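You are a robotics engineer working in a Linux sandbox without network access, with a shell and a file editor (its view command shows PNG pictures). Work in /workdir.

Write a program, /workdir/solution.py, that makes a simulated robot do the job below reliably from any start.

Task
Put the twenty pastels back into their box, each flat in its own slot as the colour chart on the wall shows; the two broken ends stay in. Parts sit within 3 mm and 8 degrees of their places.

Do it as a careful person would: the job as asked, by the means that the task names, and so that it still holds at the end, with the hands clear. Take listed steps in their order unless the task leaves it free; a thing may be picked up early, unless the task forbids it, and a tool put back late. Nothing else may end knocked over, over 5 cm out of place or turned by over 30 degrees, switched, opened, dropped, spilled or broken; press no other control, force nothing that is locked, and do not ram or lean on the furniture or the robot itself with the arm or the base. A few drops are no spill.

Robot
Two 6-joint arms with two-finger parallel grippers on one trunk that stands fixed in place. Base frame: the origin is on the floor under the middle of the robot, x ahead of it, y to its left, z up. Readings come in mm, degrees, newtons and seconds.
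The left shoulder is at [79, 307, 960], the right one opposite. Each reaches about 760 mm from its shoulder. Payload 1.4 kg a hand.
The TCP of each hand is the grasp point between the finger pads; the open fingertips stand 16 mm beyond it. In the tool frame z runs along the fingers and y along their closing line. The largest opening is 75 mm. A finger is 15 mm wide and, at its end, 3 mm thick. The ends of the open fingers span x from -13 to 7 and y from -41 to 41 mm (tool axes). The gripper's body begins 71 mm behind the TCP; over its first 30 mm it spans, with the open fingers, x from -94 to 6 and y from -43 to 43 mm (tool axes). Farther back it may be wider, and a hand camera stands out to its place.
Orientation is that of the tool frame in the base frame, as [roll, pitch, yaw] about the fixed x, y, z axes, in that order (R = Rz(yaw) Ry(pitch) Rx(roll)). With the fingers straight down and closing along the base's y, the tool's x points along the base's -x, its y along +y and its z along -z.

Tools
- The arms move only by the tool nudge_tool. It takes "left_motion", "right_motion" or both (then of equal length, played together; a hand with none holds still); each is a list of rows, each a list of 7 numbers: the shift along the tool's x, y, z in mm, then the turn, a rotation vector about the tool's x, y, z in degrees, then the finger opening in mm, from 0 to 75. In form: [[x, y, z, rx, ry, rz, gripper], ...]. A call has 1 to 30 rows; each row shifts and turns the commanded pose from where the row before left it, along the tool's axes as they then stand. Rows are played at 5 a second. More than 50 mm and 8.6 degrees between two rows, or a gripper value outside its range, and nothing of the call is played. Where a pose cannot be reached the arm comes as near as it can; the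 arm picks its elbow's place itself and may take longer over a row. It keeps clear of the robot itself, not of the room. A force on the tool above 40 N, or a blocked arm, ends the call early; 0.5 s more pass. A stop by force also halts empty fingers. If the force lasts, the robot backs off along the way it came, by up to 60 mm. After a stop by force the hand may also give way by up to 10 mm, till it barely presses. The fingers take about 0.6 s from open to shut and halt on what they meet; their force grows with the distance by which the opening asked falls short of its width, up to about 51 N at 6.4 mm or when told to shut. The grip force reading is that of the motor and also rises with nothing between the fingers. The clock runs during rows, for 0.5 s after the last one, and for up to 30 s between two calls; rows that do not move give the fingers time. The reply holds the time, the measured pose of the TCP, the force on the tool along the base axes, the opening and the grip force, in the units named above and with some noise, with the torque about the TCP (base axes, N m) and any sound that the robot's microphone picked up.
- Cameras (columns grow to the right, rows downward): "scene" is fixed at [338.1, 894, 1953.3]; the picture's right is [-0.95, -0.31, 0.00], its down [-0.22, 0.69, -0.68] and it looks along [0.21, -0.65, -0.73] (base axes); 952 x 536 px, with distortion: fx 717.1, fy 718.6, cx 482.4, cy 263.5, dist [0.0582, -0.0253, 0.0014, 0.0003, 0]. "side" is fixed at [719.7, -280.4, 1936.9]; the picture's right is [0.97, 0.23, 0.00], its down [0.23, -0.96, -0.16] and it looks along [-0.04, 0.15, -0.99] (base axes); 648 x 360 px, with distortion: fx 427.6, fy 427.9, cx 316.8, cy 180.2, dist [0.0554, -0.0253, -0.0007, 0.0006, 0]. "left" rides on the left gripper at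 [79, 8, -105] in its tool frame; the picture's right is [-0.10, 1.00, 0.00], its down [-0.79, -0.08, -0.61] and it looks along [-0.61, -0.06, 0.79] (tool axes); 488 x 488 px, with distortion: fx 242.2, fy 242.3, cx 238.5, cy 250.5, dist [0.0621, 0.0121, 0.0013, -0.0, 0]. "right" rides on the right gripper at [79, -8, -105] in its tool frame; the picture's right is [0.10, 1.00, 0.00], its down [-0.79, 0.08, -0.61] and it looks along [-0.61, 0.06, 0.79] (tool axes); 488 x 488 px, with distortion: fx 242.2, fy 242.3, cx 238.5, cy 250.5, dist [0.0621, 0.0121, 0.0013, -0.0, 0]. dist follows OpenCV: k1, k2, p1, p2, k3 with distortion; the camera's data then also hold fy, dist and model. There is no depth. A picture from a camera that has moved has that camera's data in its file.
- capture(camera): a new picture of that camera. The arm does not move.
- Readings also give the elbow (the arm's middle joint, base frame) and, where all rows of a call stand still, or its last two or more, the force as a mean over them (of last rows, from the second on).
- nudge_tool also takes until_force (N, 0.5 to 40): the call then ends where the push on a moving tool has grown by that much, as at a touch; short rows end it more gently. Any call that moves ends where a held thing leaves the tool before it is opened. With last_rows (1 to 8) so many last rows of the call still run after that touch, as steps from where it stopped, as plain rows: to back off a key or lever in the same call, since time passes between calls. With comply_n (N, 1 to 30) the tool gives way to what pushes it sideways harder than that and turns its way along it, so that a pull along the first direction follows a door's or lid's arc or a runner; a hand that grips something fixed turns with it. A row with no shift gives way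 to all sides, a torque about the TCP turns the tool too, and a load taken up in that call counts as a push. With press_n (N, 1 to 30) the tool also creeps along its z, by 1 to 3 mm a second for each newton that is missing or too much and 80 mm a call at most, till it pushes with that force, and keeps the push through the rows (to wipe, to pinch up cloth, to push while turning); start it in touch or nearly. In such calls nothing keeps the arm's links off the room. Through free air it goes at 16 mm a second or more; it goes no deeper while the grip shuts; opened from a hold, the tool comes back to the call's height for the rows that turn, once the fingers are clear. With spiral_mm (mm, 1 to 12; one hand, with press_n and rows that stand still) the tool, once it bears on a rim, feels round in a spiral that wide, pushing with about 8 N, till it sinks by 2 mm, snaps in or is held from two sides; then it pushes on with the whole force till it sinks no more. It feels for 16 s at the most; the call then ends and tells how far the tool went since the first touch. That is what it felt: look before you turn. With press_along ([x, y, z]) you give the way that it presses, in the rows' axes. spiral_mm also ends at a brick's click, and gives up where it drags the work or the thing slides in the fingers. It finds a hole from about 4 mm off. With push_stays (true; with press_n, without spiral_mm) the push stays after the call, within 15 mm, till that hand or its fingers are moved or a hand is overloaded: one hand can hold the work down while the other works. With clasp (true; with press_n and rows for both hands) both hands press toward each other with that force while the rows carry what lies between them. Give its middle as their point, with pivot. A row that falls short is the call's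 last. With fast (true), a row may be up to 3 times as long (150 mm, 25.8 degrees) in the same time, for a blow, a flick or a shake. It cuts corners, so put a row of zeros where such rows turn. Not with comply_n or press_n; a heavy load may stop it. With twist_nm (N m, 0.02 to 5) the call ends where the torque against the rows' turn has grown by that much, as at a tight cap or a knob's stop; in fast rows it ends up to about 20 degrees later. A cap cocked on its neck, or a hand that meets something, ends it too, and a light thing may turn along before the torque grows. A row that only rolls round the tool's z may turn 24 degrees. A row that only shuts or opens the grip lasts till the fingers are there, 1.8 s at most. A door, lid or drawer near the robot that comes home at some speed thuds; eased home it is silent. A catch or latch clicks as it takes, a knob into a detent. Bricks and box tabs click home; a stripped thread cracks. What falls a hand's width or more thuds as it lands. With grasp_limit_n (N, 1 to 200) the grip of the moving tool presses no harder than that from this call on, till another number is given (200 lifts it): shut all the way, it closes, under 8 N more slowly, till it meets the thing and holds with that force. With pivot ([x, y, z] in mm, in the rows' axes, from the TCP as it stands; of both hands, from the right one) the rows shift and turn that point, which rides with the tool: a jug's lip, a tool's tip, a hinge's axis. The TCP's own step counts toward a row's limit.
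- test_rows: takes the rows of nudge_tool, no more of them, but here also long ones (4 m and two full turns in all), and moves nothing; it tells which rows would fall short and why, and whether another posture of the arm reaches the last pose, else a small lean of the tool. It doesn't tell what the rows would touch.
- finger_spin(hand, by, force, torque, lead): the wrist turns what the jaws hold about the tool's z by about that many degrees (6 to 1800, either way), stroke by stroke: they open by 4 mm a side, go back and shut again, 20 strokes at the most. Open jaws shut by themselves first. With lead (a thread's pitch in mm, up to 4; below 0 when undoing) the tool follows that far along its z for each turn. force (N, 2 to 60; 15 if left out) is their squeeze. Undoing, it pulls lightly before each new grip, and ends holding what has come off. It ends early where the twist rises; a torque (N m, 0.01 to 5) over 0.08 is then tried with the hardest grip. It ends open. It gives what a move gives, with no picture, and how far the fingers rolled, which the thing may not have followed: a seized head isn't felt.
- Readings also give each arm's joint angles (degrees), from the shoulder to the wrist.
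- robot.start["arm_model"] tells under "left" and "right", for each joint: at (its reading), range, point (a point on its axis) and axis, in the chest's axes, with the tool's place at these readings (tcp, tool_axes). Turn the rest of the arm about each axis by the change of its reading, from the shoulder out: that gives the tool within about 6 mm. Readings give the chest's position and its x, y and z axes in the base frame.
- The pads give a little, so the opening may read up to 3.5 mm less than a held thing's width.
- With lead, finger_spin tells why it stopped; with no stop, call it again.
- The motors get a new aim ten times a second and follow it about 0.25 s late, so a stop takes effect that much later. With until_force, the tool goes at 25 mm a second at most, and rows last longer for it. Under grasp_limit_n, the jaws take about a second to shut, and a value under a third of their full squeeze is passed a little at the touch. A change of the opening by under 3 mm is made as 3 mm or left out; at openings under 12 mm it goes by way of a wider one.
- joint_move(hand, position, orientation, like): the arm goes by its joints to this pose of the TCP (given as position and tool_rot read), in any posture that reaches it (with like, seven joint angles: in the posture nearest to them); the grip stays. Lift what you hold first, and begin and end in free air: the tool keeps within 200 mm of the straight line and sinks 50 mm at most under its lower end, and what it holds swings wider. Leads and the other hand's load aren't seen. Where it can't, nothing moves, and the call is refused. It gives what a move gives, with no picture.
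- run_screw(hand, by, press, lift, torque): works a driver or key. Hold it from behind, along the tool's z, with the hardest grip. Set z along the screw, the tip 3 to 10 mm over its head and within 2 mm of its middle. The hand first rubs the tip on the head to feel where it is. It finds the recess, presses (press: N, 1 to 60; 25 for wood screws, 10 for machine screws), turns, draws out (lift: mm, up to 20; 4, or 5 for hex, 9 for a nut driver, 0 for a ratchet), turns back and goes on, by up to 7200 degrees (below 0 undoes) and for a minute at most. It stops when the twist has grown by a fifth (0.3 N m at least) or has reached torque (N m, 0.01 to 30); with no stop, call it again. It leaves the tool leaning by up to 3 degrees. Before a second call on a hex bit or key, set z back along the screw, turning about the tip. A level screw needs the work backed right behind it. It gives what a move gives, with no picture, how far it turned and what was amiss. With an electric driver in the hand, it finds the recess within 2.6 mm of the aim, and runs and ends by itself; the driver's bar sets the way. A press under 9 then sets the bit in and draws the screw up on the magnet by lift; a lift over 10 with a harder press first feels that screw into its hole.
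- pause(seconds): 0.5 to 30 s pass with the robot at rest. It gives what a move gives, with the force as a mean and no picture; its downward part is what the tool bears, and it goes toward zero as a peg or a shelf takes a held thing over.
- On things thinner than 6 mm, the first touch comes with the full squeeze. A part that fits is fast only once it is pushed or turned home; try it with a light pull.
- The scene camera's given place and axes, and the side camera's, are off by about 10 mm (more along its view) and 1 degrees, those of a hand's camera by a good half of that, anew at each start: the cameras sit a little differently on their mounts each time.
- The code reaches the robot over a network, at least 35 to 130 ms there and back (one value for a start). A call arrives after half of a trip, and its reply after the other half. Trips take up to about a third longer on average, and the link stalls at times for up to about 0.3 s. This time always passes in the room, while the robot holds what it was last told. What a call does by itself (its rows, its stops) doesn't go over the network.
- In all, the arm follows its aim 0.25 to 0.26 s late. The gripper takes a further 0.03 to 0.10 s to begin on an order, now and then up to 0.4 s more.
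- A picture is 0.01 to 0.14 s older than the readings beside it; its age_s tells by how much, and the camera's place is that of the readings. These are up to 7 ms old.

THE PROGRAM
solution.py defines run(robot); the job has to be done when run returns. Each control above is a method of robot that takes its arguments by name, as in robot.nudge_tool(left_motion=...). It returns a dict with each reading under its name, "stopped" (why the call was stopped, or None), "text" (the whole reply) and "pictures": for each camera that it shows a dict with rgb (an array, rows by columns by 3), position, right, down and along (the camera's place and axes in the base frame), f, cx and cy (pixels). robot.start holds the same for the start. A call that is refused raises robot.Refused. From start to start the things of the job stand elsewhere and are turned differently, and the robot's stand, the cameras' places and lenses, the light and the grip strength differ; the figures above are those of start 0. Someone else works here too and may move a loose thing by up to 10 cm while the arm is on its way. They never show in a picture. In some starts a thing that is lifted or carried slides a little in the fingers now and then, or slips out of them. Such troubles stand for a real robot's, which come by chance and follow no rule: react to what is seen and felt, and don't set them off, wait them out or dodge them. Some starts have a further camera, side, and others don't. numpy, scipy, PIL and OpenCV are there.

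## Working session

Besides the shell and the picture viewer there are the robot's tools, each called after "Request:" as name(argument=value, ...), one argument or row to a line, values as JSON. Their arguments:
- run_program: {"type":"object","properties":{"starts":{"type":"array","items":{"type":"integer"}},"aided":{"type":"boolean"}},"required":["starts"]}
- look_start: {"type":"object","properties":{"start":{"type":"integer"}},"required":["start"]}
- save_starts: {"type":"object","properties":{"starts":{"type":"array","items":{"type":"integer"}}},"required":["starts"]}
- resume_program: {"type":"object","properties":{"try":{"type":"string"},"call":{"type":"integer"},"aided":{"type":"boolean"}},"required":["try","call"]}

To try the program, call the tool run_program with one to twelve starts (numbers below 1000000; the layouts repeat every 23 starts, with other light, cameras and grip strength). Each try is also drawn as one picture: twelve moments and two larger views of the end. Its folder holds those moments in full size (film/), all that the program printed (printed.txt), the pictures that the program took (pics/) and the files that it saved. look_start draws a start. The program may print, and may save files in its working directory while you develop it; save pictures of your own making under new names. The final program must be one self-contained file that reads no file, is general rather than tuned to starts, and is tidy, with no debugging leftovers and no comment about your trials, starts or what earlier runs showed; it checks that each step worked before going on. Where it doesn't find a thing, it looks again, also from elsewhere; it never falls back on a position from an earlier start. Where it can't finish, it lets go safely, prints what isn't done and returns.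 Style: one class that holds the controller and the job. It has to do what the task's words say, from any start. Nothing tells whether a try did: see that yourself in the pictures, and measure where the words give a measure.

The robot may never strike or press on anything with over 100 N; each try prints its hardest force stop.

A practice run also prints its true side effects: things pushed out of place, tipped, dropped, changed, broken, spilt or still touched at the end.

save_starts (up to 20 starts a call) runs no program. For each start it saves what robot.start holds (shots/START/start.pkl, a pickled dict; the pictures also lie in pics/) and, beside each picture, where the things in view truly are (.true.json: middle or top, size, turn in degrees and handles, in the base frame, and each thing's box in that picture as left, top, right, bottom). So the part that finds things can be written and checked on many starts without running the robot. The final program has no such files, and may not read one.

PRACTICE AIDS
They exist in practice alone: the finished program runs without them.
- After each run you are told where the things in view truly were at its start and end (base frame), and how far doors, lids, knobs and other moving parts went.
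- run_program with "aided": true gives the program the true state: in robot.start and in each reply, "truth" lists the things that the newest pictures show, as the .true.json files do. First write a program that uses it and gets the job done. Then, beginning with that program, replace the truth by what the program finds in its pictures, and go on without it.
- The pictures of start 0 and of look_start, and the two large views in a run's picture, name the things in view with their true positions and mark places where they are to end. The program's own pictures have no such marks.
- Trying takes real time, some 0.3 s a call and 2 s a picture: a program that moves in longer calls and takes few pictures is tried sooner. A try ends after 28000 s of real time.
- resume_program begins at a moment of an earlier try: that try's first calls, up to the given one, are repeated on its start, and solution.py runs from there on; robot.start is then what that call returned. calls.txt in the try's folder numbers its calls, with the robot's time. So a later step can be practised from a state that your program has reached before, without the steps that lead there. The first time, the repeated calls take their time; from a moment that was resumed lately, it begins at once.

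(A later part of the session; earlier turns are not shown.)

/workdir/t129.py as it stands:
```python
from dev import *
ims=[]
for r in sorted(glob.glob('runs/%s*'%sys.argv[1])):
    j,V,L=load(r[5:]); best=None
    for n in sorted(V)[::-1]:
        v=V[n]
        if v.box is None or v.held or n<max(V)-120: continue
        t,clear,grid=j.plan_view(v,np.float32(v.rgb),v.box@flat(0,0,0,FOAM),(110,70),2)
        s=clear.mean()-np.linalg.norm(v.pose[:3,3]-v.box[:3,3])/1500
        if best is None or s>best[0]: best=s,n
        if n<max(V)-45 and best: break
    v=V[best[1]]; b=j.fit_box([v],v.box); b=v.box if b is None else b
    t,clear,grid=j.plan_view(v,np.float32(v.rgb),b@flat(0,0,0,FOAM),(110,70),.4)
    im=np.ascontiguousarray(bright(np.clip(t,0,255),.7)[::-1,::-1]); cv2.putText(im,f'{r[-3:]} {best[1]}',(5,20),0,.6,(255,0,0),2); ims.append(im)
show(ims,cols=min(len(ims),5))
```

Request:
run_program(
  starts=[142,143,144,145,146],
  aided=true,
)

```text
start 142: the program ran to its end; ended at 2156 s after 1257 calls; force stops 0; side effects: none; picture: runs/050_start142/film.png
truly, at the start (base frame, mm): black pastel middle [364.0, 204.0, 765.0], turned 128.0 degrees; dark grey pastel middle [353.0, -282.0, 765.0], turned -13.0 degrees; umber pastel middle [412.0, 284.0, 765.0], turned -153.0 degrees; navy blue pastel middle [522.0, 234.0, 765.0], turned 45.0 degrees; royal blue pastel middle [524.0, -264.0, 765.0], turned -83.0 degrees; sky blue pastel middle [514.0, 1.0, 765.0], turned -44.0 degrees; dark green pastel middle [416.0, 221.0, 765.0], turned 116.0 degrees; teal pastel middle [361.0, -341.0, 765.0], turned -154.0 degrees; light green pastel middle [478.0, -186.0, 765.0], turned 89.0 degrees; yellow pastel middle [473.0, 148.0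, 765.0], turned -14.0 degrees; dark brown pastel middle [538.0, -122.0, 765.0], turned -89.0 degrees; sienna pastel middle [409.0, -133.0, 765.0], turned 140.0 degrees; violet pastel middle [356.0, 90.0, 765.0], turned -12.0 degrees; magenta pastel middle [506.0, 64.0, 765.0], turned 14.0 degrees; red pastel middle [455.0, -256.0, 765.0], turned 111.0 degrees; dark orange pastel middle [422.0, -58.0, 765.0], turned -51.0 degrees
truly, at the end (base frame, mm): black pastel middle [592.0, -20.0, 771.0], turned 93.0 degrees; dark grey pastel middle [611.0, -17.0, 771.0], turned 93.0 degrees; umber pastel middle [631.0, -15.0, 771.0], turned 93.0 degrees; navy blue pastel middle [650.0, -14.0, 771.0], turned -87.0 degrees; royal blue pastel middle [670.0, -13.0, 771.0], turned -86.0 degrees; sky blue pastel middle [690.0, -12.0, 771.0], turned 93.0 degrees; dark green pastel middle [709.0, -11.0, 771.0], turned 93.0 degrees; teal pastel middle [728.0, -8.0, 771.0], turned 94.0 degrees; light green pastel middle [747.0, -8.0, 771.0], turned -87.0 degrees; yellow pastel middle [767.0, -6.0, 771.0], turned -87.0 degrees; dark brown pastel middle [594.0, -81.0, 771.0], turned 94.0 degrees; sienna pastel middle [614.0, -79.0, 771.0], turned 93.0 degrees; violet pastel middle [634.0, -78.0, 771.0], turned 93.0 degrees; magenta pastel middle [653.0, -76.0, 771.0], turned -87.0 degrees; red pastel middle [673.0, -74.0, 771.0], turned -87.0 degrees; dark orange pastel middle [692.0, -74.0, 771.0], turned 93.0 degrees
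t', 'red': 'flat', 'magenta': 'flat', 'violet': 'flat'}
[1234 2117s] box [0.14 -0.10] -0.21 0.18 0.93 drift [-14.39 -8.72] 0.76
[1234 2117s] worn 0.91 0.50
[1234 2117s] REVIEW black {'dark grey': 'flat', 'black': 'flat', 'sienna': 'flat', 'dark brown': 'flat'}
[1238 2123s] box from home [-254.89 34.28 0.00] 0.52
[1242 2130s] confirm 0.95 [0.41 -0.04 0.12]
[1245 2142s] pushed right [-0.56 4.19 2.33]
[1253 2150s] box from home [2.09 9.11 0.00] 0.06
All twenty pastels are in their slots.
........................................................................................................................................................................................................
........................................................................................................................................................................................................
........................................................................................................................................................................................................
........................................................................................................................................................................................................
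........................................................................................................................................................................................................
........................................................................................................................................................................................................
........................................................................................................................................................................................................
........................................................................................................................................................................................................
........................................................................................................................................................................................................
........................................................................................................................................................................................................

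start 143: the program ran to its end; ended at 2020 s after 1272 calls; force stops 0; side effects: none; picture: runs/050_start143/film.png
truly, at the start (base frame, mm): black pastel middle [534.0, 142.0, 765.0], turned 10.0 degrees; dark grey pastel middle [514.0, -221.0, 765.0], turned -1.0 degrees; umber pastel middle [454.0, 330.0, 765.0], turned -6.0 degrees; navy blue pastel middle [521.0, 194.0, 765.0], turned 90.0 degrees; royal blue pastel middle [478.0, -273.0, 765.0], turned 68.0 degrees; sky blue pastel middle [406.0, 375.0, 765.0], turned -11.0 degrees; dark green pastel middle [367.0, 299.0, 765.0], turned 141.0 degrees; teal pastel middle [421.0, 142.0, 765.0], turned 143.0 degrees; light green pastel middle [368.0, -78.0, 765.0], turned -16.0 degrees; yellow pastel middle [525.0, 338.0, 765.0], turned -84.0 degrees; dark brown pastel middle [341.0, -155.0, 765.0], turned 85.0 degrees; sienna pastel middle [364.0, -245.0, 765.0], turned -27.0 degrees; violet pastel middle [478.0, 88.0, 765.0], turned 107.0 degrees; magenta pastel middle [471.0, 202.0, 765.0], turned 159.0 degrees; red pastel middle [352.0, 58.0, 765.0], turned 83.0 degrees; dark orange pastel middle [511.0, -35.0, 765.0], turned 140.0 degrees
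truly, at the end (base frame, mm): black pastel middle [593.0, 64.0, 771.0], turned -88.0 degrees; dark grey pastel middle [613.0, 65.0, 771.0], turned 92.0 degrees; umber pastel middle [632.0, 67.0, 771.0], turned -88.0 degrees; navy blue pastel middle [652.0, 67.0, 771.0], turned -88.0 degrees; royal blue pastel middle [672.0, 68.0, 771.0], turned 92.0 degrees; sky blue pastel middle [691.0, 69.0, 771.0], turned -88.0 degrees; dark green pastel middle [711.0, 70.0, 771.0], turned 92.0 degrees; teal pastel middle [730.0, 71.0, 771.0], turned 92.0 degrees; light green pastel middle [749.0, 72.0, 771.0], turned -88.0 degrees; yellow pastel middle [768.0, 73.0, 771.0], turned -88.0 degrees; dark brown pastel middle [594.0, 2.0, 771.0], turned 92.0 degrees; sienna pastel middle [614.0, 3.0, 771.0], turned 92.0 degrees; violet pastel middle [634.0, 3.0, 771.0], turned 92.0 degrees; magenta pastel middle [653.0, 5.0, 771.0], turned 92.0 degrees; red pastel middle [673.0, 6.0, 771.0], turned 92.0 degrees; dark orange pastel middle [693.0, 7.0, 771.0], turned 93.0 degrees
'red': 'flat', 'magenta': 'flat', 'violet': 'flat'}
[1247 1977s] box [-0.24 0.23] 0.20 0.12 0.89 drift [-5.10 -30.24] -3.44
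[1247 1977s] worn 0.92 1.50
[1247 1977s] REVIEW black {'dark grey': 'flat', 'black': 'flat', 'sienna': 'flat', 'dark brown': 'flat'}
[1253 1988s] box from home [-243.77 -29.84 0.00] -3.37
[1257 1994s] confirm 0.93 [-0.55 0.02 0.90]
[1260 2005s] pushed left [-2.39 -3.68 1.41]
[1268 2014s] box from home [1.33 -9.53 0.00] -0.93
All twenty pastels are in their slots.
........................................................................................................................................................................................................
........................................................................................................................................................................................................
........................................................................................................................................................................................................
........................................................................................................................................................................................................
........................................................................................................................................................................................................
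........................................................................................................................................................................................................
........................................................................................................................................................................................................
........................................................................................................................................................................................................
........................................................................................................................................................................................................
........................................................................................................................................................................................................

start 144: the program ran to its end; ended at 2474 s after 1508 calls; force stops 0; side effects: none; picture: runs/050_start144/film.png
truly, at the start (base frame, mm): black pastel middle [489.0, 54.0, 765.0], turned 106.0 degrees; dark grey pastel middle [384.0, -268.0, 765.0], turned -101.0 degrees; umber pastel middle [541.0, 65.0, 765.0], turned -150.0 degrees; navy blue pastel middle [436.0, -183.0, 765.0], turned 136.0 degrees; royal blue pastel middle [450.0, -117.0, 765.0], turned -24.0 degrees; sky blue pastel middle [539.0, -50.0, 765.0], turned 77.0 degrees; dark green pastel middle [353.0, 156.0, 765.0], turned -34.0 degrees; teal pastel middle [514.0, -166.0, 765.0], turned 172.0 degrees; light green pastel middle [541.0, -382.0, 765.0], turned -121.0 degrees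; yellow pastel middle [387.0, 79.0, 765.0], turned 134.0 degrees; dark brown pastel middle [404.0, -354.0, 765.0], turned -51.0 degrees; sienna pastel middle [517.0, -293.0, 765.0], turned -36.0 degrees; violet pastel middle [471.0, -384.0, 765.0], turned 44.0 degrees; magenta pastel middle [458.0, 139.0, 765.0], turned 166.0 degrees; red pastel middle [447.0, -260.0, 765.0], turned -175.0 degrees; dark orange pastel middle [415.0, -48.0, 765.0], turned -90.0 degrees
truly, at the end (base frame, mm): black pastel middle [591.0, -21.0, 771.0], turned 94.0 degrees; dark grey pastel middle [610.0, -17.0, 771.0], turned -86.0 degrees; umber pastel middle [629.0, -15.0, 771.0], turned 94.0 degrees; navy blue pastel middle [648.0, -14.0, 771.0], turned -86.0 degrees; royal blue pastel middle [668.0, -13.0, 771.0], turned 94.0 degrees; sky blue pastel middle [688.0, -12.0, 771.0], turned 94.0 degrees; dark green pastel middle [707.0, -11.0, 771.0], turned -86.0 degrees; teal pastel middle [726.0, -8.0, 771.0], turned 94.0 degrees; light green pastel middle [745.0, -7.0, 771.0], turned -86.0 degrees; yellow pastel middle [765.0, -4.0, 771.0], turned -86.0 degrees; dark brown pastel middle [593.0, -80.0, 771.0], turned 94.0 degrees; sienna pastel middle [613.0, -80.0, 771.0], turned 94.0 degrees; violet pastel middle [633.0, -78.0, 771.0], turned 94.0 degrees; magenta pastel middle [652.0, -77.0, 771.0], turned 94.0 degrees; red pastel middle [671.0, -75.0, 771.0], turned -86.0 degrees; dark orange pastel middle [691.0, -74.0, 771.0], turned -86.0 degrees
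flat', 'red': 'flat', 'magenta': 'flat', 'violet': 'flat'}
[1483 2430s] box [-0.18 1.04] 0.21 0.03 0.96 drift [1.71 5.90] 0.63
[1483 2430s] worn 0.93 -1.00
[1483 2430s] REVIEW black {'dark grey': 'flat', 'black': 'flat', 'sienna': 'flat', 'dark brown': 'flat'}
[1489 2442s] box from home [-243.36 50.11 0.00] 1.02
[1493 2448s] confirm 0.95 [1.25 -1.25 0.74]
[1496 2459s] pushed right [-1.65 5.44 3.49]
[1504 2468s] box from home [1.53 9.53 0.00] 0.48
All twenty pastels are in their slots.
........................................................................................................................................................................................................
........................................................................................................................................................................................................
........................................................................................................................................................................................................
........................................................................................................................................................................................................
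........................................................................................................................................................................................................
........................................................................................................................................................................................................
........................................................................................................................................................................................................
........................................................................................................................................................................................................
........................................................................................................................................................................................................
........................................................................................................................................................................................................

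start 145: the program ran to its end; ended at 1975 s after 1196 calls; force stops 0; side effects: none; picture: runs/050_start145/film.png
truly, at the start (base frame, mm): black pastel middle [379.0, 165.0, 765.0], turned 151.0 degrees; dark grey pastel middle [539.0, 118.0, 765.0], turned -72.0 degrees; umber pastel middle [528.0, -158.0, 765.0], turned -142.0 degrees; navy blue pastel middle [359.0, -435.0, 765.0], turned 147.0 degrees; royal blue pastel middle [408.0, -163.0, 765.0], turned -65.0 degrees; sky blue pastel middle [515.0, -101.0, 765.0], turned 170.0 degrees; dark green pastel middle [377.0, 35.0, 765.0], turned 140.0 degrees; teal pastel middle [445.0, -283.0, 765.0], turned 3.0 degrees; light green pastel middle [499.0, -355.0, 765.0], turned -15.0 degrees; yellow pastel middle [495.0, 77.0, 765.0], turned -96.0 degrees; dark brown pastel middle [388.0, -320.0, 765.0], turned -71.0 degrees; sienna pastel middle [518.0, -416.0, 765.0], turned 30.0 degrees; violet pastel middle [545.0, 20.0, 765.0], turned -131.0 degrees; magenta pastel middle [369.0, -79.0, 765.0], turned -15.0 degrees; red pastel middle [431.0, -403.0, 765.0], turned -101.0 degrees; dark orange pastel middle [443.0, 36.0, 765.0], turned 7.0 degrees
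truly, at the end (base frame, mm): black pastel middle [587.0, -77.0, 771.0], turned 93.0 degrees; dark grey pastel middle [606.0, -74.0, 771.0], turned -87.0 degrees; umber pastel middle [625.0, -72.0, 771.0], turned -86.0 degrees; navy blue pastel middle [645.0, -71.0, 771.0], turned -86.0 degrees; royal blue pastel middle [664.0, -70.0, 771.0], turned -86.0 degrees; sky blue pastel middle [684.0, -68.0, 771.0], turned -86.0 degrees; dark green pastel middle [703.0, -67.0, 771.0], turned -86.0 degrees; teal pastel middle [722.0, -65.0, 771.0], turned -86.0 degrees; light green pastel middle [741.0, -64.0, 771.0], turned -86.0 degrees; yellow pastel middle [761.0, -62.0, 771.0], turned 94.0 degrees; dark brown pastel middle [589.0, -138.0, 771.0], turned 94.0 degrees; sienna pastel middle [609.0, -136.0, 771.0], turned -86.0 degrees; violet pastel middle [628.0, -135.0, 771.0], turned -86.0 degrees; magenta pastel middle [647.0, -133.0, 771.0], turned -86.0 degrees; red pastel middle [667.0, -131.0, 771.0], turned 94.0 degrees; dark orange pastel middle [686.0, -130.0, 771.0], turned 94.0 degrees
'flat', 'red': 'flat', 'magenta': 'flat', 'violet': 'flat'}
[1173 1940s] box [-0.02 0.27] 1.10 0.10 0.91 drift [2.68 -3.97] 0.51
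[1173 1940s] worn 0.87 1.00
[1173 1940s] REVIEW black {'dark grey': 'flat', 'black': 'flat', 'sienna': 'flat', 'dark brown': 'flat'}
[1177 1945s] box from home [-240.88 -4.56 0.00] 0.37
[1181 1951s] confirm 0.94 [0.12 0.56 1.43]
[1184 1962s] pushed right [-2.17 2.40 4.80]
[1192 1969s] box from home [3.84 2.76 0.00] 0.53
All twenty pastels are in their slots.
........................................................................................................................................................................................................
........................................................................................................................................................................................................
........................................................................................................................................................................................................
........................................................................................................................................................................................................
........................................................................................................................................................................................................
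........................................................................................................................................................................................................
........................................................................................................................................................................................................
........................................................................................................................................................................................................
........................................................................................................................................................................................................
........................................................................................................................................................................................................

start 146: the program ran to its end; ended at 2137 s after 1312 calls; force stops 0; side effects: none; picture: runs/050_start146/film.png
truly, at the start (base frame, mm): black pastel middle [375.0, 103.0, 765.0], turned 160.0 degrees; dark grey pastel middle [449.0, -48.0, 765.0], turned -149.0 degrees; umber pastel middle [448.0, 132.0, 765.0], turned -100.0 degrees; navy blue pastel middle [376.0, -264.0, 765.0], turned 133.0 degrees; royal blue pastel middle [370.0, -207.0, 765.0], turned 171.0 degrees; sky blue pastel middle [471.0, 65.0, 765.0], turned 1.0 degrees; dark green pastel middle [543.0, 265.0, 765.0], turned 51.0 degrees; teal pastel middle [498.0, -328.0, 765.0], turned -38.0 degrees; light green pastel middle [474.0, -102.0, 765.0], turned 15.0 degrees; yellow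 pastel middle [534.0, 119.0, 765.0], turned -104.0 degrees; dark brown pastel middle [389.0, -54.0, 765.0], turned 117.0 degrees; sienna pastel middle [523.0, -44.0, 765.0], turned -51.0 degrees; violet pastel middle [430.0, 7.0, 765.0], turned -146.0 degrees; magenta pastel middle [494.0, 177.0, 765.0], turned -99.0 degrees; red pastel middle [502.0, -261.0, 765.0], turned 0.0 degrees; dark orange pastel middle [435.0, 269.0, 765.0], turned -171.0 degrees
truly, at the end (base frame, mm): black pastel middle [587.0, 21.0, 771.0], turned 94.0 degrees; dark grey pastel middle [606.0, 24.0, 771.0], turned -87.0 degrees; umber pastel middle [625.0, 27.0, 771.0], turned 93.0 degrees; navy blue pastel middle [644.0, 27.0, 771.0], turned -87.0 degrees; royal blue pastel middle [664.0, 29.0, 771.0], turned -87.0 degrees; sky blue pastel middle [684.0, 30.0, 771.0], turned -87.0 degrees; dark green pastel middle [703.0, 31.0, 771.0], turned -87.0 degrees; teal pastel middle [722.0, 33.0, 771.0], turned -87.0 degrees; light green pastel middle [741.0, 34.0, 771.0], turned 93.0 degrees; yellow pastel middle [761.0, 36.0, 771.0], turned -87.0 degrees; dark brown pastel middle [588.0, -38.0, 771.0], turned 93.0 degrees; sienna pastel middle [608.0, -37.0, 771.0], turned -87.0 degrees; violet pastel middle [628.0, -36.0, 771.0], turned 93.0 degrees; magenta pastel middle [647.0, -35.0, 771.0], turned 93.0 degrees; red pastel middle [666.0, -33.0, 771.0], turned 93.0 degrees; dark orange pastel middle [686.0, -33.0, 771.0], turned 93.0 degrees
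red': 'flat', 'magenta': 'flat', 'violet': 'flat'}
[1287 2096s] box [0.26 -0.39] -0.14 0.04 0.98 drift [-7.80 -10.02] -0.41
[1287 2096s] worn 0.91 -0.50
[1287 2096s] REVIEW black {'dark grey': 'flat', 'black': 'flat', 'sienna': 'flat', 'dark brown': 'flat'}
[1291 2100s] box from home [-250.84 -9.78 0.00] -0.72
[1295 2106s] confirm 0.94 [-0.83 0.07 -0.00]
[1298 2117s] pushed right [-5.11 2.40 2.31]
[1308 2130s] box from home [-3.87 1.56 0.00] 0.08
All twenty pastels are in their slots.
........................................................................................................................................................................................................
........................................................................................................................................................................................................
........................................................................................................................................................................................................
........................................................................................................................................................................................................
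........................................................................................................................................................................................................
........................................................................................................................................................................................................
........................................................................................................................................................................................................
........................................................................................................................................................................................................
........................................................................................................................................................................................................
........................................................................................................................................................................................................
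```

```bash
cd /workdir; python3 t70.py 050 b | cut -c1-200; python3 t129.py 050
```

```text
== runs/050_start142
 202  g10 confirm 0.97 [0.61 -1.26 -0.21]
 211  box off [4.53 3.66 0.00] 1.07
 256 yellow    l 28- g10 q61 ...(-0.3,0.5,-6.5) 19/10 P-0.5 19/10..(0.4,0.4,-1.4) 24/10 P-0.2 18/10 |A 16/10 |A 16/10
 288  MISHAP the yellow pastel does not lie flat in its slot
 364  SKIP teal
 545 yellow    l 28- g10 q65 ...(0.1,1.4,-2.8) 23/10 P-0.3 19/10.(0.4,-1.3,-2.5) 23/10 P-0.5 19/10 |R 16/10 S pat14.8 |F 11/0
 591 teal      l 22- g11 q78 .(-0.3,0.8,-2.6) 23/10 P0.4 19/10.......(-0.1,-0.5,-1.5) 24/10 P0.6 20/10 |A 20/0 pat22.1 |A 20/0
 635  MISHAP the teal pastel does not lie flat in its slot
 661 light ora r  0+ G12.1:11.80/0 g12 g11 q83 ..(0.3,-0.3,-4.0) ? P-2.5 ? |R ? S pat14.8 |F ?
1007 violet    r  0- g10 q97 ..(0.1,0.1,-3.4) 23/9 P-0.6 19/10..(0.1,-0.6,-3.4) 23/9 P-3.5 16/11 |R 16/11 S pat14.1 |F 11/0
1133 black     l  0- g12 q92 ..(0.3,0.2,-4.8) 21/10 P-0.7 18/10..(0.4,-0.5,-3.1) 22/10 P-0.7 18/10 w0.89@-0.25 |F 11/0 pat14.6 w0.87@-0.25 |F 11/0 w0.89@-0.25
1185 dark brow r  0- g11 q108 ..(0.1,-0.8,-3.7) 22/9 P-1.6 17/9 |R 16/11 S pat20.9 |R 16/10 S pat14.1 |F 11/0
 w0.91@0.50
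1238  box from home [-254.89 34.28 0.00] 0.52
1242  confirm 0.95 [0.41 -0.04 0.12]
1245  pushed right [-0.56 4.19 2.33]
1253  box from home [2.09 9.11 0.00] 0.06
All twenty pastels are in their slots.
calls 1253 inserts 22 ferries 10 dips 65 primes 133 grips 32 mild 0 max 12.5
== runs/050_start143
 153  g11 confirm 0.97 [0.12 -0.54 0.60]
 162  box off [2.68 -4.30 0.00] 1.75
 173 yellow    l -8+ g11 q70 ....(-0.6,0.7,-5.0) 21/10 P1.1 21/10.(0.3,-1.1,-2.9) 23/10 P1.4 21/10 |R 16/10 S pat15.1 |F 11/0
 258 light gre l 15- g11 g11 q69 .(0.5,0.1,-4.8) 22/10 P-0.7 19/10.(0.2,-0.6,-4.3) 22/10 P-2.8 17/10 |R 16/11 S pat15.3 |F 11/0
 385 dark gree l  0- g10 q64 ...(0.3,0.3,-3.8) 21/6 P-0.7 17/8....(0.2,0.3,-3.3) 21/8 P-0.8 17/8 |R 16/10 S pat15.2 |F 11/0
 439 sky blue  l  0- g12 q71 .(0.3,-0.1,-3.9) 21/6 P-0.5 17/8...(0.3,0.2,-4.2) 21/9 P-1.7 17/9 |R 16/10 S pat15.3 |F 11/0
 571 white     r-15+ g12 q63 ..(-0.1,-0.1,-5.1) ? P4.1 ?...(-0.2,0.2,-5.0) ? P0.8 ? |F ?
 738 dark grey r 15+ g10 q63 ...(0.5,-0.5,-1.6) 24/10 P-0.1 19/10..(-0.2,-0.2,-3.6) 22/10 P-3.3 16/11 |R 16/11 S pat15.2 |F 11/0
 822 magenta   l 28+ g10 q69 ..(0.5,0.3,-2.6) 24/10 P-0.6 19/10..(0.1,-0.5,-2.7) 24/10 P-3.0 16/11 |R 16/11 S pat15.0 |F 11/0
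 922 sienna    r  0- g12 q94 .(0.1,0.6,-2.1) 24/10 P-1.0 19/10 |E 20/0 pat21.5 |E 20/0 pat21.0 |E 20/0
 949  MISHAP the sienna pastel does not lie flat in its slot
1084 black     l  8- g10 q103 ..(0.2,1.1,-4.7) 21/9 P-0.8 18/9..(0.2,0.1,-5.3) 21/9 P-0.7 18/9 w0.85@0.50 |F 11/0 pat14.1 w0.87@0.50 |F 11/0 w0.86@0.25
1136 dark brow r  0- g10 q99 .(0.1,0.7,-4.8) 21/10 P0.4 20/10.(0.3,-0.3,-2.7) 23/10 P0.7 20/10 |E 20/0 pat22.2 |E 20/0 pat21.1 |E 20/0
1169  MISHAP the dark brown pastel does not lie flat in its slot
1192 dark brow r  0- G12.2:12.60/0 g12 g13 q98 .(-0.5,0.8,-4.4) 20/10 P-0.2 18/10.....(-0.1,-0.1,-2.7) 22/10 P0.1 18/10 |R 16/11 S pat15.3 |F 11/0
 w0.92@1.50
1253  box from home [-243.77 -29.84 0.00] -3.37
1257  confirm 0.93 [-0.55 0.02 0.90]
1260  pushed left [-2.39 -3.68 1.41]
1268  box from home [1.33 -9.53 0.00] -0.93
All twenty pastels are in their slots.
calls 1268 inserts 22 ferries 8 dips 73 primes 103 grips 30 mild 0 max 13.4
== runs/050_start144
 267  g10 confirm 0.91 [2.42 0.60 2.31]
 276  box off [3.62 4.98 0.00] 1.43
 333 yellow    l-15+ g11 q55 ....(0.1,1.3,-4.8) 20/8 P1.8 19/8.....(0.4,0.7,-4.2) 20/8 P1.3 19/8 |A 16/10 |A 16/10
 378  MISHAP the yellow pastel does not lie flat in its slot
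 573 dark gree l 15- g10 q69 ...(-0.5,-0.1,-3.5) 23/8 P0.1 19/8..(-0.1,1.1,-1.8) 25/8 P-1.6 18/8 |R 16/10 S pat21.1 |R 16/10 S pat14.7 |F 11/0
 672 dark oran r  0- g11 q74 .(0.4,1.1,-3.8) 21/7 P-0.7 18/7..(0.1,0.1,-4.4) 21/7 P-1.7 17/9 |R 16/11 S pat15.3 |F 11/0
 850 teal      l 28- g10 q78 ....(-0.1,-0.5,-3.6) 22/10 P-0.5 18/10...(-0.4,0.3,-3.4) 22/9 P-0.4 18/9 |R 17/12 S pat12.7 |F 11/0
 905 yellow    l 28- g11 q67 ..............(0.2,-0.8,-6.2) 20/4 P0.2 20/4..
 960  MISHAP the yellow pastel does not go into its slot
1197 yellow    l 28- g11 q69 ...(0.0,-0.4,-2.6) 25/10 P0.5 21/10....(0.4,-0.0,-1.6) 26/9 P0.6 21/9 |A 16/10 |R 16/10 S pat13.5 |F 11/0
1244  SQUARE
1249  box from home [-262.72 44.01 0.00] 5.14
1253  confirm 0.94 [1.93 0.41 0.88]
1256  pushed right [-3.06 3.74 1.71]
1264  box from home [1.45 9.67 0.00] 0.61
1274  confirm 0.93 [0.25 -0.73 0.98]
1283  box off [7.79 4.91 0.00] 1.34
1380 dark brow r  0- g10 q102 .(-0.2,0.5,-4.6) 22/10 P-0.3 19/10.(-0.2,-1.1,-3.3) 23/10 P-0.3 19/10 |R 16/11 S pat14.9 |F 11/0
1423 black     l  0- g11 q88 ....(0.5,-0.8,-3.0) 22/9 P-0.7 17/10....(0.2,0.8,-5.2) 20/9 P-0.8 17/9 w0.93@-1.00 |F 11/0 pat15.6 w0.93@-1.00 |F 11/0 w0.93@-1.00
 w0.93@-1.00
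1489  box from home [-243.36 50.11 0.00] 1.02
1493  confirm 0.95 [1.25 -1.25 0.74]
1496  pushed right [-1.65 5.44 3.49]
1504  box from home [1.53 9.53 0.00] 0.48
All twenty pastels are in their slots.
calls 1504 inserts 22 ferries 12 dips 97 primes 194 grips 34 mild 0 max 12.1
== runs/050_start145
 150  MISHAP the sky blue pastel lies out of reach for this grasp
 212  g11 confirm 0.98 [-7.38 1.32 -0.06]
 221  box off [5.04 5.59 0.00] 1.61
 248  MISHAP the fingers do not get down beside the white pastel
 757 royal blu r  0+ g10 q71 .(-0.3,1.0,-2.5) 24/10 P-0.4 19/10.(0.3,1.2,-2.7) 23/10 P-1.8 18/10 |R 16/10 S pat14.7 |F 11/0
1071 black     l  8- g13 q70 .(-0.2,0.1,-4.0) 22/10 P1.7 20/11...(0.3,-1.0,-4.2) 22/11 P1.6 20/11...(-0.4,0.8,-5.1) 20/10 P1.8 20/10 w0.89@0.25 |F 11/0 pat15.4 w0.89@0.50 |F 11/0 w0.88@0.50
 w0.87@1.00
1177  box from home [-240.88 -4.56 0.00] 0.37
1181  confirm 0.94 [0.12 0.56 1.43]
1184  pushed right [-2.17 2.40 4.80]
1192  box from home [3.84 2.76 0.00] 0.53
All twenty pastels are in their slots.
calls 1192 inserts 20 ferries 8 dips 51 primes 188 grips 27 mild 0 max 12.6
== runs/050_start146
 232  g10 confirm 0.97 [-0.11 -0.91 0.01]
 241  box off [4.50 8.85 0.00] 0.87
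 257 white     r -8+ g12 q49 .......(-0.6,0.1,-3.6) ? P4.8 ?...(0.3,-0.2,-5.3) ? P4.4 ?..(0.4,-1.3,-5.3) ? P0.1 ? |F ?
 339 yellow    l-22+ g12 q52 .....(0.4,0.7,-5.2) 20/10 P1.0 20/10......(-0.1,1.7,-1.5) 25/9 P0.9 21/9 |R 16/10 S pat15.1 |F 11/0
 991 dark oran r-15+ g11 q98 ...(-0.5,-0.5,-3.8) 22/10 P0.9 20/10.(-0.1,-2.6,-4.9) 21/10 P1.5 21/10 |R 16/10 S pat15.1 |F 11/0
1179 black     l  0- g11 q91 ...(-0.4,0.3,-4.0) 21/10 P-0.3 18/10......(0.3,-0.7,-4.5) 21/10 P-0.5 18/10 w0.92@-1.25 |F 11/0 pat14.9 w0.92@-1.25 |F 11/0 w0.91@-1.25
1244 dark brow r  0- g10 q104 .(-0.1,-1.3,-4.0) 21/10 P0.2 19/10.(0.1,1.9,-3.0) 22/9 P0.2 19/10 |R 16/11 S pat14.6 |F 11/0
 w0.91@-0.50
1291  box from home [-250.84 -9.78 0.00] -0.72
1295  confirm 0.94 [-0.83 0.07 -0.00]
1298  pushed right [-5.11 2.40 2.31]
1308  box from home [-3.87 1.56 0.00] 0.08
All twenty pastels are in their slots.
calls 1308 inserts 20 ferries 10 dips 78 primes 156 grips 30 mild 0 max 12.5
```

View /workdir/v/a.png

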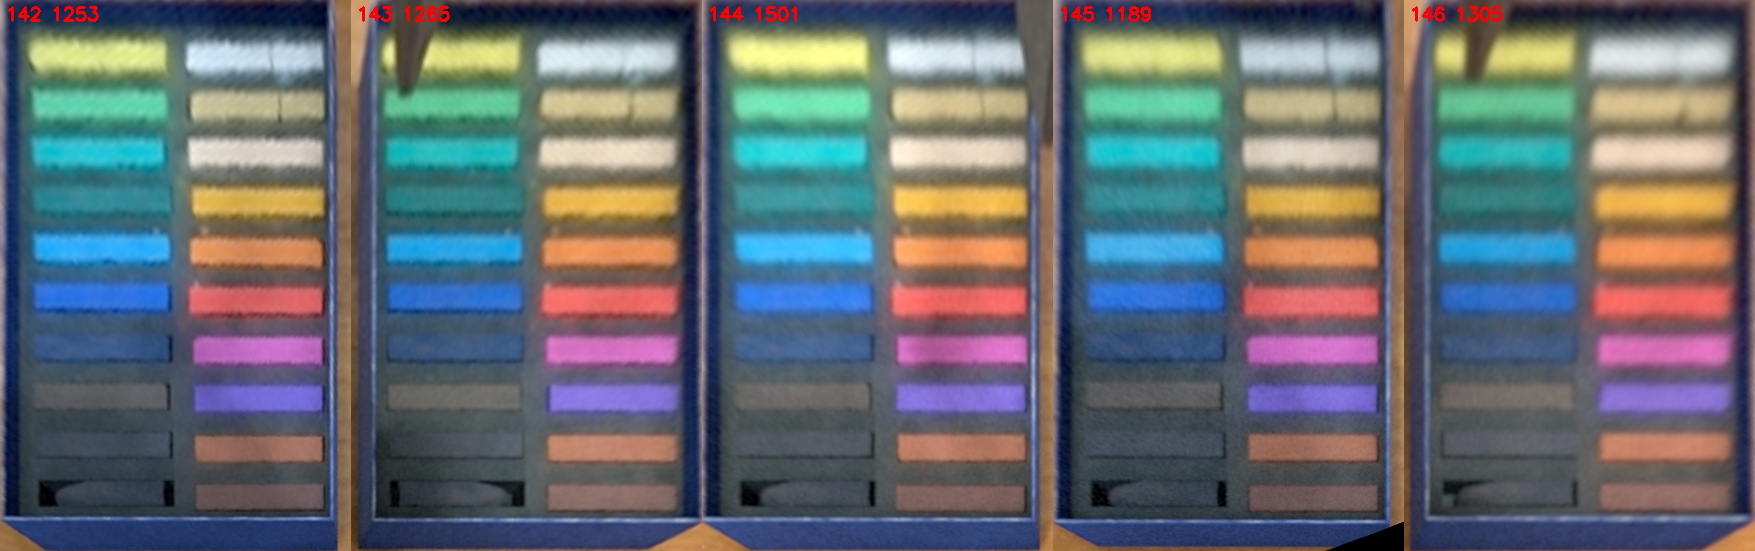

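```bash
cd /workdir; grep -h "STATE yellow" runs/04[36]*/printed.txt runs/050*/printed.txt | grep -v "z=771" | sed 's/.*STATE//' | cut -c1-70 | sort | tail -22; cat runs/0[345]*/printed.txt | grep -h "MISHAP\|HEARD" | sed 's/.*s\] //; s/the [a-z ]* pastel/the X/; s/row [0-9]*/row/; s/left\|right/L/g' | cut -c1-90 | sort | uniq -c | sort -rn; ls runs/050_start142; ls runs/050_start142/pics | wc -l; ls runs/050_start142/pics | tail -4; df -h /workdir | tail -1
```

```text
 yellow raised [3.70 2.60 2.50] T z=780 tilt=28 foot=11
 yellow raised [3.80 10.90 8.40] T z=776 tilt=10 foot=6
 yellow raised [8.30 8.30 8.10] T z=777 tilt=37 foot=10
 yellow raised [8.40 8.40 8.60] T z=777 tilt=50 foot=10
 yellow raised [8.40 8.60 8.50] T z=777 tilt=38 foot=10
 yellow raised [8.60 8.80 8.70] T z=777 tilt=46 foot=10
 yellow raised [8.80 8.90 8.90] T z=777 tilt=43 foot=10
 yellow raised [8.80 9.00 9.10] T z=777 tilt=42 foot=10
 yellow raised [9.00 8.90 9.00] T z=777 tilt=41 foot=10
 yellow raised [9.50 9.40 9.30] T z=777 tilt=39 foot=10
 yellow raised [9.70 9.50 9.60] T z=777 tilt=40 foot=10
 yellow raised [9.80 9.90 9.90] T z=777 tilt=35 foot=10
 yellow raised [9.90 9.80 10.00] T z=777 tilt=40 foot=10
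 yellow slanting [11.00 9.30 7.10] T z=777 tilt=11 foot=6
 yellow slanting [11.00 9.50 8.00] T z=776 tilt=10 foot=6
 yellow slanting [2.50 10.10 7.90] T z=776 tilt=10 foot=6
 yellow slanting [2.50 10.30 8.00] T z=776 tilt=10 foot=6
 yellow slanting [2.50 10.50 7.70] T z=776 tilt=11 foot=6
 yellow slanting [2.80 11.00 9.00] T z=776 tilt=10 foot=6
 yellow slanting [3.20 11.00 9.30] T z=776 tilt=10 foot=6
 yellow slanting [5.20 2.60 9.30] T z=776 tilt=10 foot=6
 yellow slanting [5.40 2.50 9.00] T z=776 tilt=10 foot=6
     30 MISHAP the X does not lie flat in its slot
     11 MISHAP the X does not go into its slot
      9 MISHAP the X is not where it was
      6 MISHAP the X is out of reach
      6 MISHAP the X
      5 MISHAP the X lies out of reach for this grasp
      5 MISHAP the L arm was stopped: stopped in row (L hand): the held thing L the tool; the comm
      4 MISHAP the L arm was stopped: L hand out of reach, approached as far as the arm can
      3 HEARD crash
      2 MISHAP the box is not where it was
calls.txt
dev.pkl
film
film.png
pics
printed.txt
solution.py
416
990_right.json
990_right.png
999_right.json
999_right.png
/dev/vda        252G   17G   65G  21% /
```

```bash
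cd /workdir; cat p2_calib.py; cat t129.py
```

```text
    # ------------------------------------------------------------------ camera geometry

    @staticmethod
    def pixels(view, points):
        """Pixel positions of points of the room."""
        local = (np.asarray(points, float) - view.pose[:3, 3]) @ view.pose[:3, :3]
        n = np.clip(local[..., :2] / np.maximum(local[..., 2:], 1.0), -3, 3)
        k1, k2, p1, p2, _ = view.arm.dist
        x, y = n[..., 0], n[..., 1]
        r2 = x * x + y * y
        gain = 1 + k1 * np.minimum(r2, 2.5) + k2 * np.minimum(r2, 2.5) ** 2
        bent = np.stack([x * gain + 2 * p1 * x * y + p2 * (r2 + 2 * x * x),
                         y * gain + 2 * p2 * x * y + p1 * (r2 + 2 * y * y)], -1)
        return bent * view.arm.focal + view.arm.centre

    @staticmethod
    def rays(arm, pixels):
        """Directions, in the camera's axes, of the rays through these pixels."""
        bent = (np.asarray(pixels, float).reshape(-1, 1, 2) - arm.centre) / arm.focal
        n = cv2.undistortPoints(bent, np.eye(3), arm.dist)[:, 0]
        return np.c_[n, np.ones(len(n))]

    @staticmethod
    def hits(pose, rays, height):
        """Where rays from a camera at this pose meet the level plane of that height."""
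        way = rays @ pose[:3, :3].T
        return pose[:3, 3] + way * ((height - pose[2, 3]) / np.minimum(way[:, 2], -1e-3))[:, None]

    def plan_view(self, view, image, plane, size, step):
        """The image laid on a plane: rows along its x, columns along its y, and which of its pixels are in sight."""
        a, b = [np.arange(-half, half + step / 2, step) for half in size]
        grid = apply(plane, np.stack(np.broadcast_arrays(a[:, None], b[None, :], 0.0), -1))
        where = self.pixels(view, grid).astype(np.float32)
        return (cv2.remap(image, where, None, cv2.INTER_CUBIC), cv2.remap(view.clear, where, None, cv2.INTER_NEAREST) > 0,
                grid)

    # ------------------------------------------------------------------ calibration

    def wood_features(self, view):
        """Marks in the table's grain: their rays, rough places and descriptors."""
        step, half = 0.8, 280
        plane = flat(*view.pose[:2, 3], 0)
        image, clear, _ = self.plan_view(view, view.rgb, plane, (half, half), step)
        image = image.astype(np.float32)
        wood = (clear & (image[..., 0] > 1.4 * image[..., 2]) & (image[..., 0] > 55)).astype(np.float32)
        level = np.log(image[..., :2].sum(2) + 10) * wood
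        fine, broad = [cv2.GaussianBlur(level, (0, 0), s) / (cv2.GaussianBlur(wood, (0, 0), s) + 1e-3) for s in (0.9, 8)]
        grain = np.clip(128 + 900 * (fine - broad) * wood, 0, 255).astype(np.uint8)
        marks, descriptors = cv2.SIFT_create(1500, contrastThreshold=0.02, edgeThreshold=15).detectAndCompute(
            grain, cv2.erode(wood.astype(np.uint8), np.ones((11, 11))))
        if len(marks) < 20:
            return None
        places = apply(plane, [((m.pt[1] - 0.25) * step - half, (m.pt[0] - 0.25) * step - half, 0) for m in marks])
        return Record(rays=apply(inverse(view.pose), places), places=places[:, :2], descriptors=descriptors)

    @staticmethod
    def match_features(a, b, gate):
        near = ((a.places[:, None] - b.places[None]) ** 2).sum(2) < gate ** 2
        found = cv2.BFMatcher().knnMatch(a.descriptors, b.descriptors, 2, near.astype(np.uint8))
        pairs = np.array([(m[0].queryIdx, m[0].trainIdx) for m in found
                          if len(m) == 2 and m[0].distance < 0.8 * m[1].distance])
        if len(pairs) < 12:
            return None
        mapping, good = cv2.findHomography(a.places[pairs[:, 0]], b.places[pairs[:, 1]], cv2.RANSAC, 1.5)
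        if mapping is None or good.sum() < 10:
            return None
        pairs = pairs[good[:, 0] > 0]
        return pairs[np.linspace(0, len(pairs) - 1, min(len(pairs), 60)).astype(int)]

    def align_views(self, views):
        """Move the cameras till all views agree on where the marks of the grain lie; gives each view's mark count."""
        marks = [self.wood_features(view) for view in views]
        owner, rays = [], []
        for i, a in enumerate(marks):
            for j, b in enumerate(marks[:i]):
                pairs = self.match_features(a, b, 90) if a and b else None
                if pairs is not None:
                    owner += [(i, j)] * len(pairs)
                    rays += list(np.stack([a.rays[pairs[:, 0]], b.rays[pairs[:, 1]]], 1))
        if not owner:
            return np.zeros(len(views))
        owner, rays = np.array(owner), np.array(rays)

        def mismatch(shifts, extra):
            poses = np.array([view.pose @ twist(shift) for view, shift in zip(views, shifts)])[owner]
            poses = poses @ np.array([twist(extra[:6]), twist(extra[6:])])
            way = np.einsum('nkij,nkj->nki', poses[..., :3, :3], rays)
            way *= (TABLE - poses[..., 2:3, 3]) / way[..., 2:]
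            spots = poses[..., :2, 3] + way[..., :2]
            return (spots[:, 0] - spots[:, 1]) * 240 / np.linalg.norm(way, axis=2).mean(1)[:, None]

        shifts = np.zeros((len(views), 6))
        stiffness = np.tile([0.05, 0.05, 0.05, 0.2, 0.2, 0.2], len(views)) ** 2
        columns = (owner[:, :, None] * 6 + np.arange(6)).reshape(-1, 12)
        for width in (30, 15, 6, 3, 1.5, 1, 0.7, 0.7, 0.7, 0.7):
            misfit = mismatch(shifts, np.zeros(12))
            slope = np.stack([(mismatch(shifts, step) - misfit) / 1e-3 for step in 1e-3 * np.eye(12)], 2)
            weight = 1 / (1 + (misfit ** 2).sum(1) / width ** 2)
            normal, push = np.diag(stiffness), stiffness * shifts.ravel()
            np.add.at(normal, (columns[:, :, None], columns[:, None]), np.einsum('n,nai,naj->nij', weight, slope, slope))
            np.add.at(push, columns, np.einsum('n,nai,na->ni', weight, slope, misfit))
            shifts -= np.linalg.solve(normal, push).reshape(-1, 6)
        for view, shift in zip(views, shifts):
            view.pose = view.pose @ twist(shift)
        return np.bincount(owner[weight > 0.3].ravel(), minlength=len(views))

    def calibrate(self, views):
        """Fit each arm's errors to the aligned views; gives the views that could be aligned."""
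        views = [view for view, count in zip(views, self.align_views(views)) if count >= 60]
        middle = np.array([450, 0, TABLE])

        def scaled(pose, percent):
            return frame(pose[:3, :3], middle + (pose[:3, 3] - middle) * (1 + percent / 100))

        def misfit(x):
            errors = dict(zip(HANDS, x[1:].reshape(2, -1)))
            gaps = [self.gap(self.camera_pose(view.arm, view.q, view.slack, errors[view.arm.hand]),
                             scaled(view.pose, x[0])) / VIEW_SPREAD for view in views]
            return np.ravel(gaps), np.r_[x[0] / 5, ((x[1:].reshape(2, -1) - ERROR_MEAN) / ERROR_SPREAD).ravel()]

        x = fit(misfit, np.r_[0, ERROR_MEAN, ERROR_MEAN], [100, 20, 5, 3, 3], 5)
        for arm, errors in zip(self.arms, x[1:].reshape(2, -1)):
            arm.errors = errors
        self.dbg = x[0], misfit(x)[0].reshape(-1, 6) * VIEW_SPREAD
        for view in views:
            view.pose = scaled(view.pose, x[0])
        return views

    def find_fingers(self, arm, views):
        """From pictures with the fingers wide open: where the camera sits, going by their tips."""
        level = np.mean([(view.rgb[..., 0] / 255.0) ** GAMMA for view in views], 0).astype(np.float32)
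        level = cv2.GaussianBlur(level, (0, 0), 0.7)
        seen = level > 0.3 * np.median(level[:180])
        seen[:170], seen[340:] = True, False
        _, parts = cv2.connectedComponents((~seen).astype(np.uint8))
        hidden = parts == parts[-1, 0]
        tips = []
        for first, last in ((120, 240), (240, 360)):
            rows, columns = np.nonzero(hidden[:300, first:last])
            row, column = rows.min(), int(round(columns[rows <= rows.min() + 1].mean())) + first
            patch = cv2.resize(level[row - 6:row + 7, column - 8:column + 9], None, fx=10, fy=10,
                               interpolation=cv2.INTER_CUBIC)
            rows, columns = np.nonzero(patch < (np.median(patch[:40]) + patch.min()) / 2)
            tips.append((column - 8.45 + columns[rows < rows.min() + 15].mean() / 10, row - 6.45 + rows.min() / 10))
        a, b = self.rays(arm, tips)
        axes = inverse(arm.mount)[:3, :3]
        normal = np.cross(a, b) / np.linalg.norm(np.cross(a, b))
        across = axes[:, 1] - normal * (normal @ axes[:, 1])
        depths = np.linalg.lstsq(np.c_[-a, b], TIP_SPAN * across, rcond=None)[0]
        axes = turn(np.cross(axes[:, 1], across)) @ axes
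        arm.eye = frame(position=TIP_CORNER) @ inverse(frame(axes, (depths[0] * a + depths[1] * b) / 2))

    def clear_mask(self, arm, opening):
        """The pixels that the gripper doesn't hide at this opening."""
        view = Record(arm=arm, pose=arm.eye)
        parts = [(piece + (0, opening / 2, 0)) * (1, side, 1) for piece in FINGER for side in (-1, 1)]
        parts.append([(x, y, -78) for x in (7, -90) for y in (-55, 55)])
        hidden = np.zeros(arm.size, np.uint8)
        for part in parts:
            cv2.fillConvexPoly(hidden, cv2.convexHull(np.int32(np.round(self.pixels(view, part)))), 1)
        hidden[int(0.72 * len(hidden)):] = 1
        return cv2.erode(1 - hidden, np.ones((5, 5)), borderValue=0)

from dev import *
ims=[]
for r in sorted(glob.glob('runs/%s*'%sys.argv[1])):
    j,V,L=load(r[5:]); best=None
    for n in sorted(V)[::-1]:
        v=V[n]
        if v.box is None or v.held or n<max(V)-120: continue
        t,clear,grid=j.plan_view(v,np.float32(v.rgb),v.box@flat(0,0,0,FOAM),(110,70),2)
        s=clear.mean()-np.linalg.norm(v.pose[:3,3]-v.box[:3,3])/1500
        if best is None or s>best[0]: best=s,n
        if n<max(V)-45 and best: break
    v=V[best[1]]; b=j.fit_box([v],v.box); b=v.box if b is None else b
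    t,clear,grid=j.plan_view(v,np.float32(v.rgb),b@flat(0,0,0,FOAM),(110,70),.4)
    im=np.ascontiguousarray(bright(np.clip(t,0,255),.7)[::-1,::-1]); cv2.putText(im,f'{r[-3:]} {best[1]}',(5,20),0,.6,(255,0,0),2); ims.append(im)
show(ims,cols=min(len(ims),5))
```

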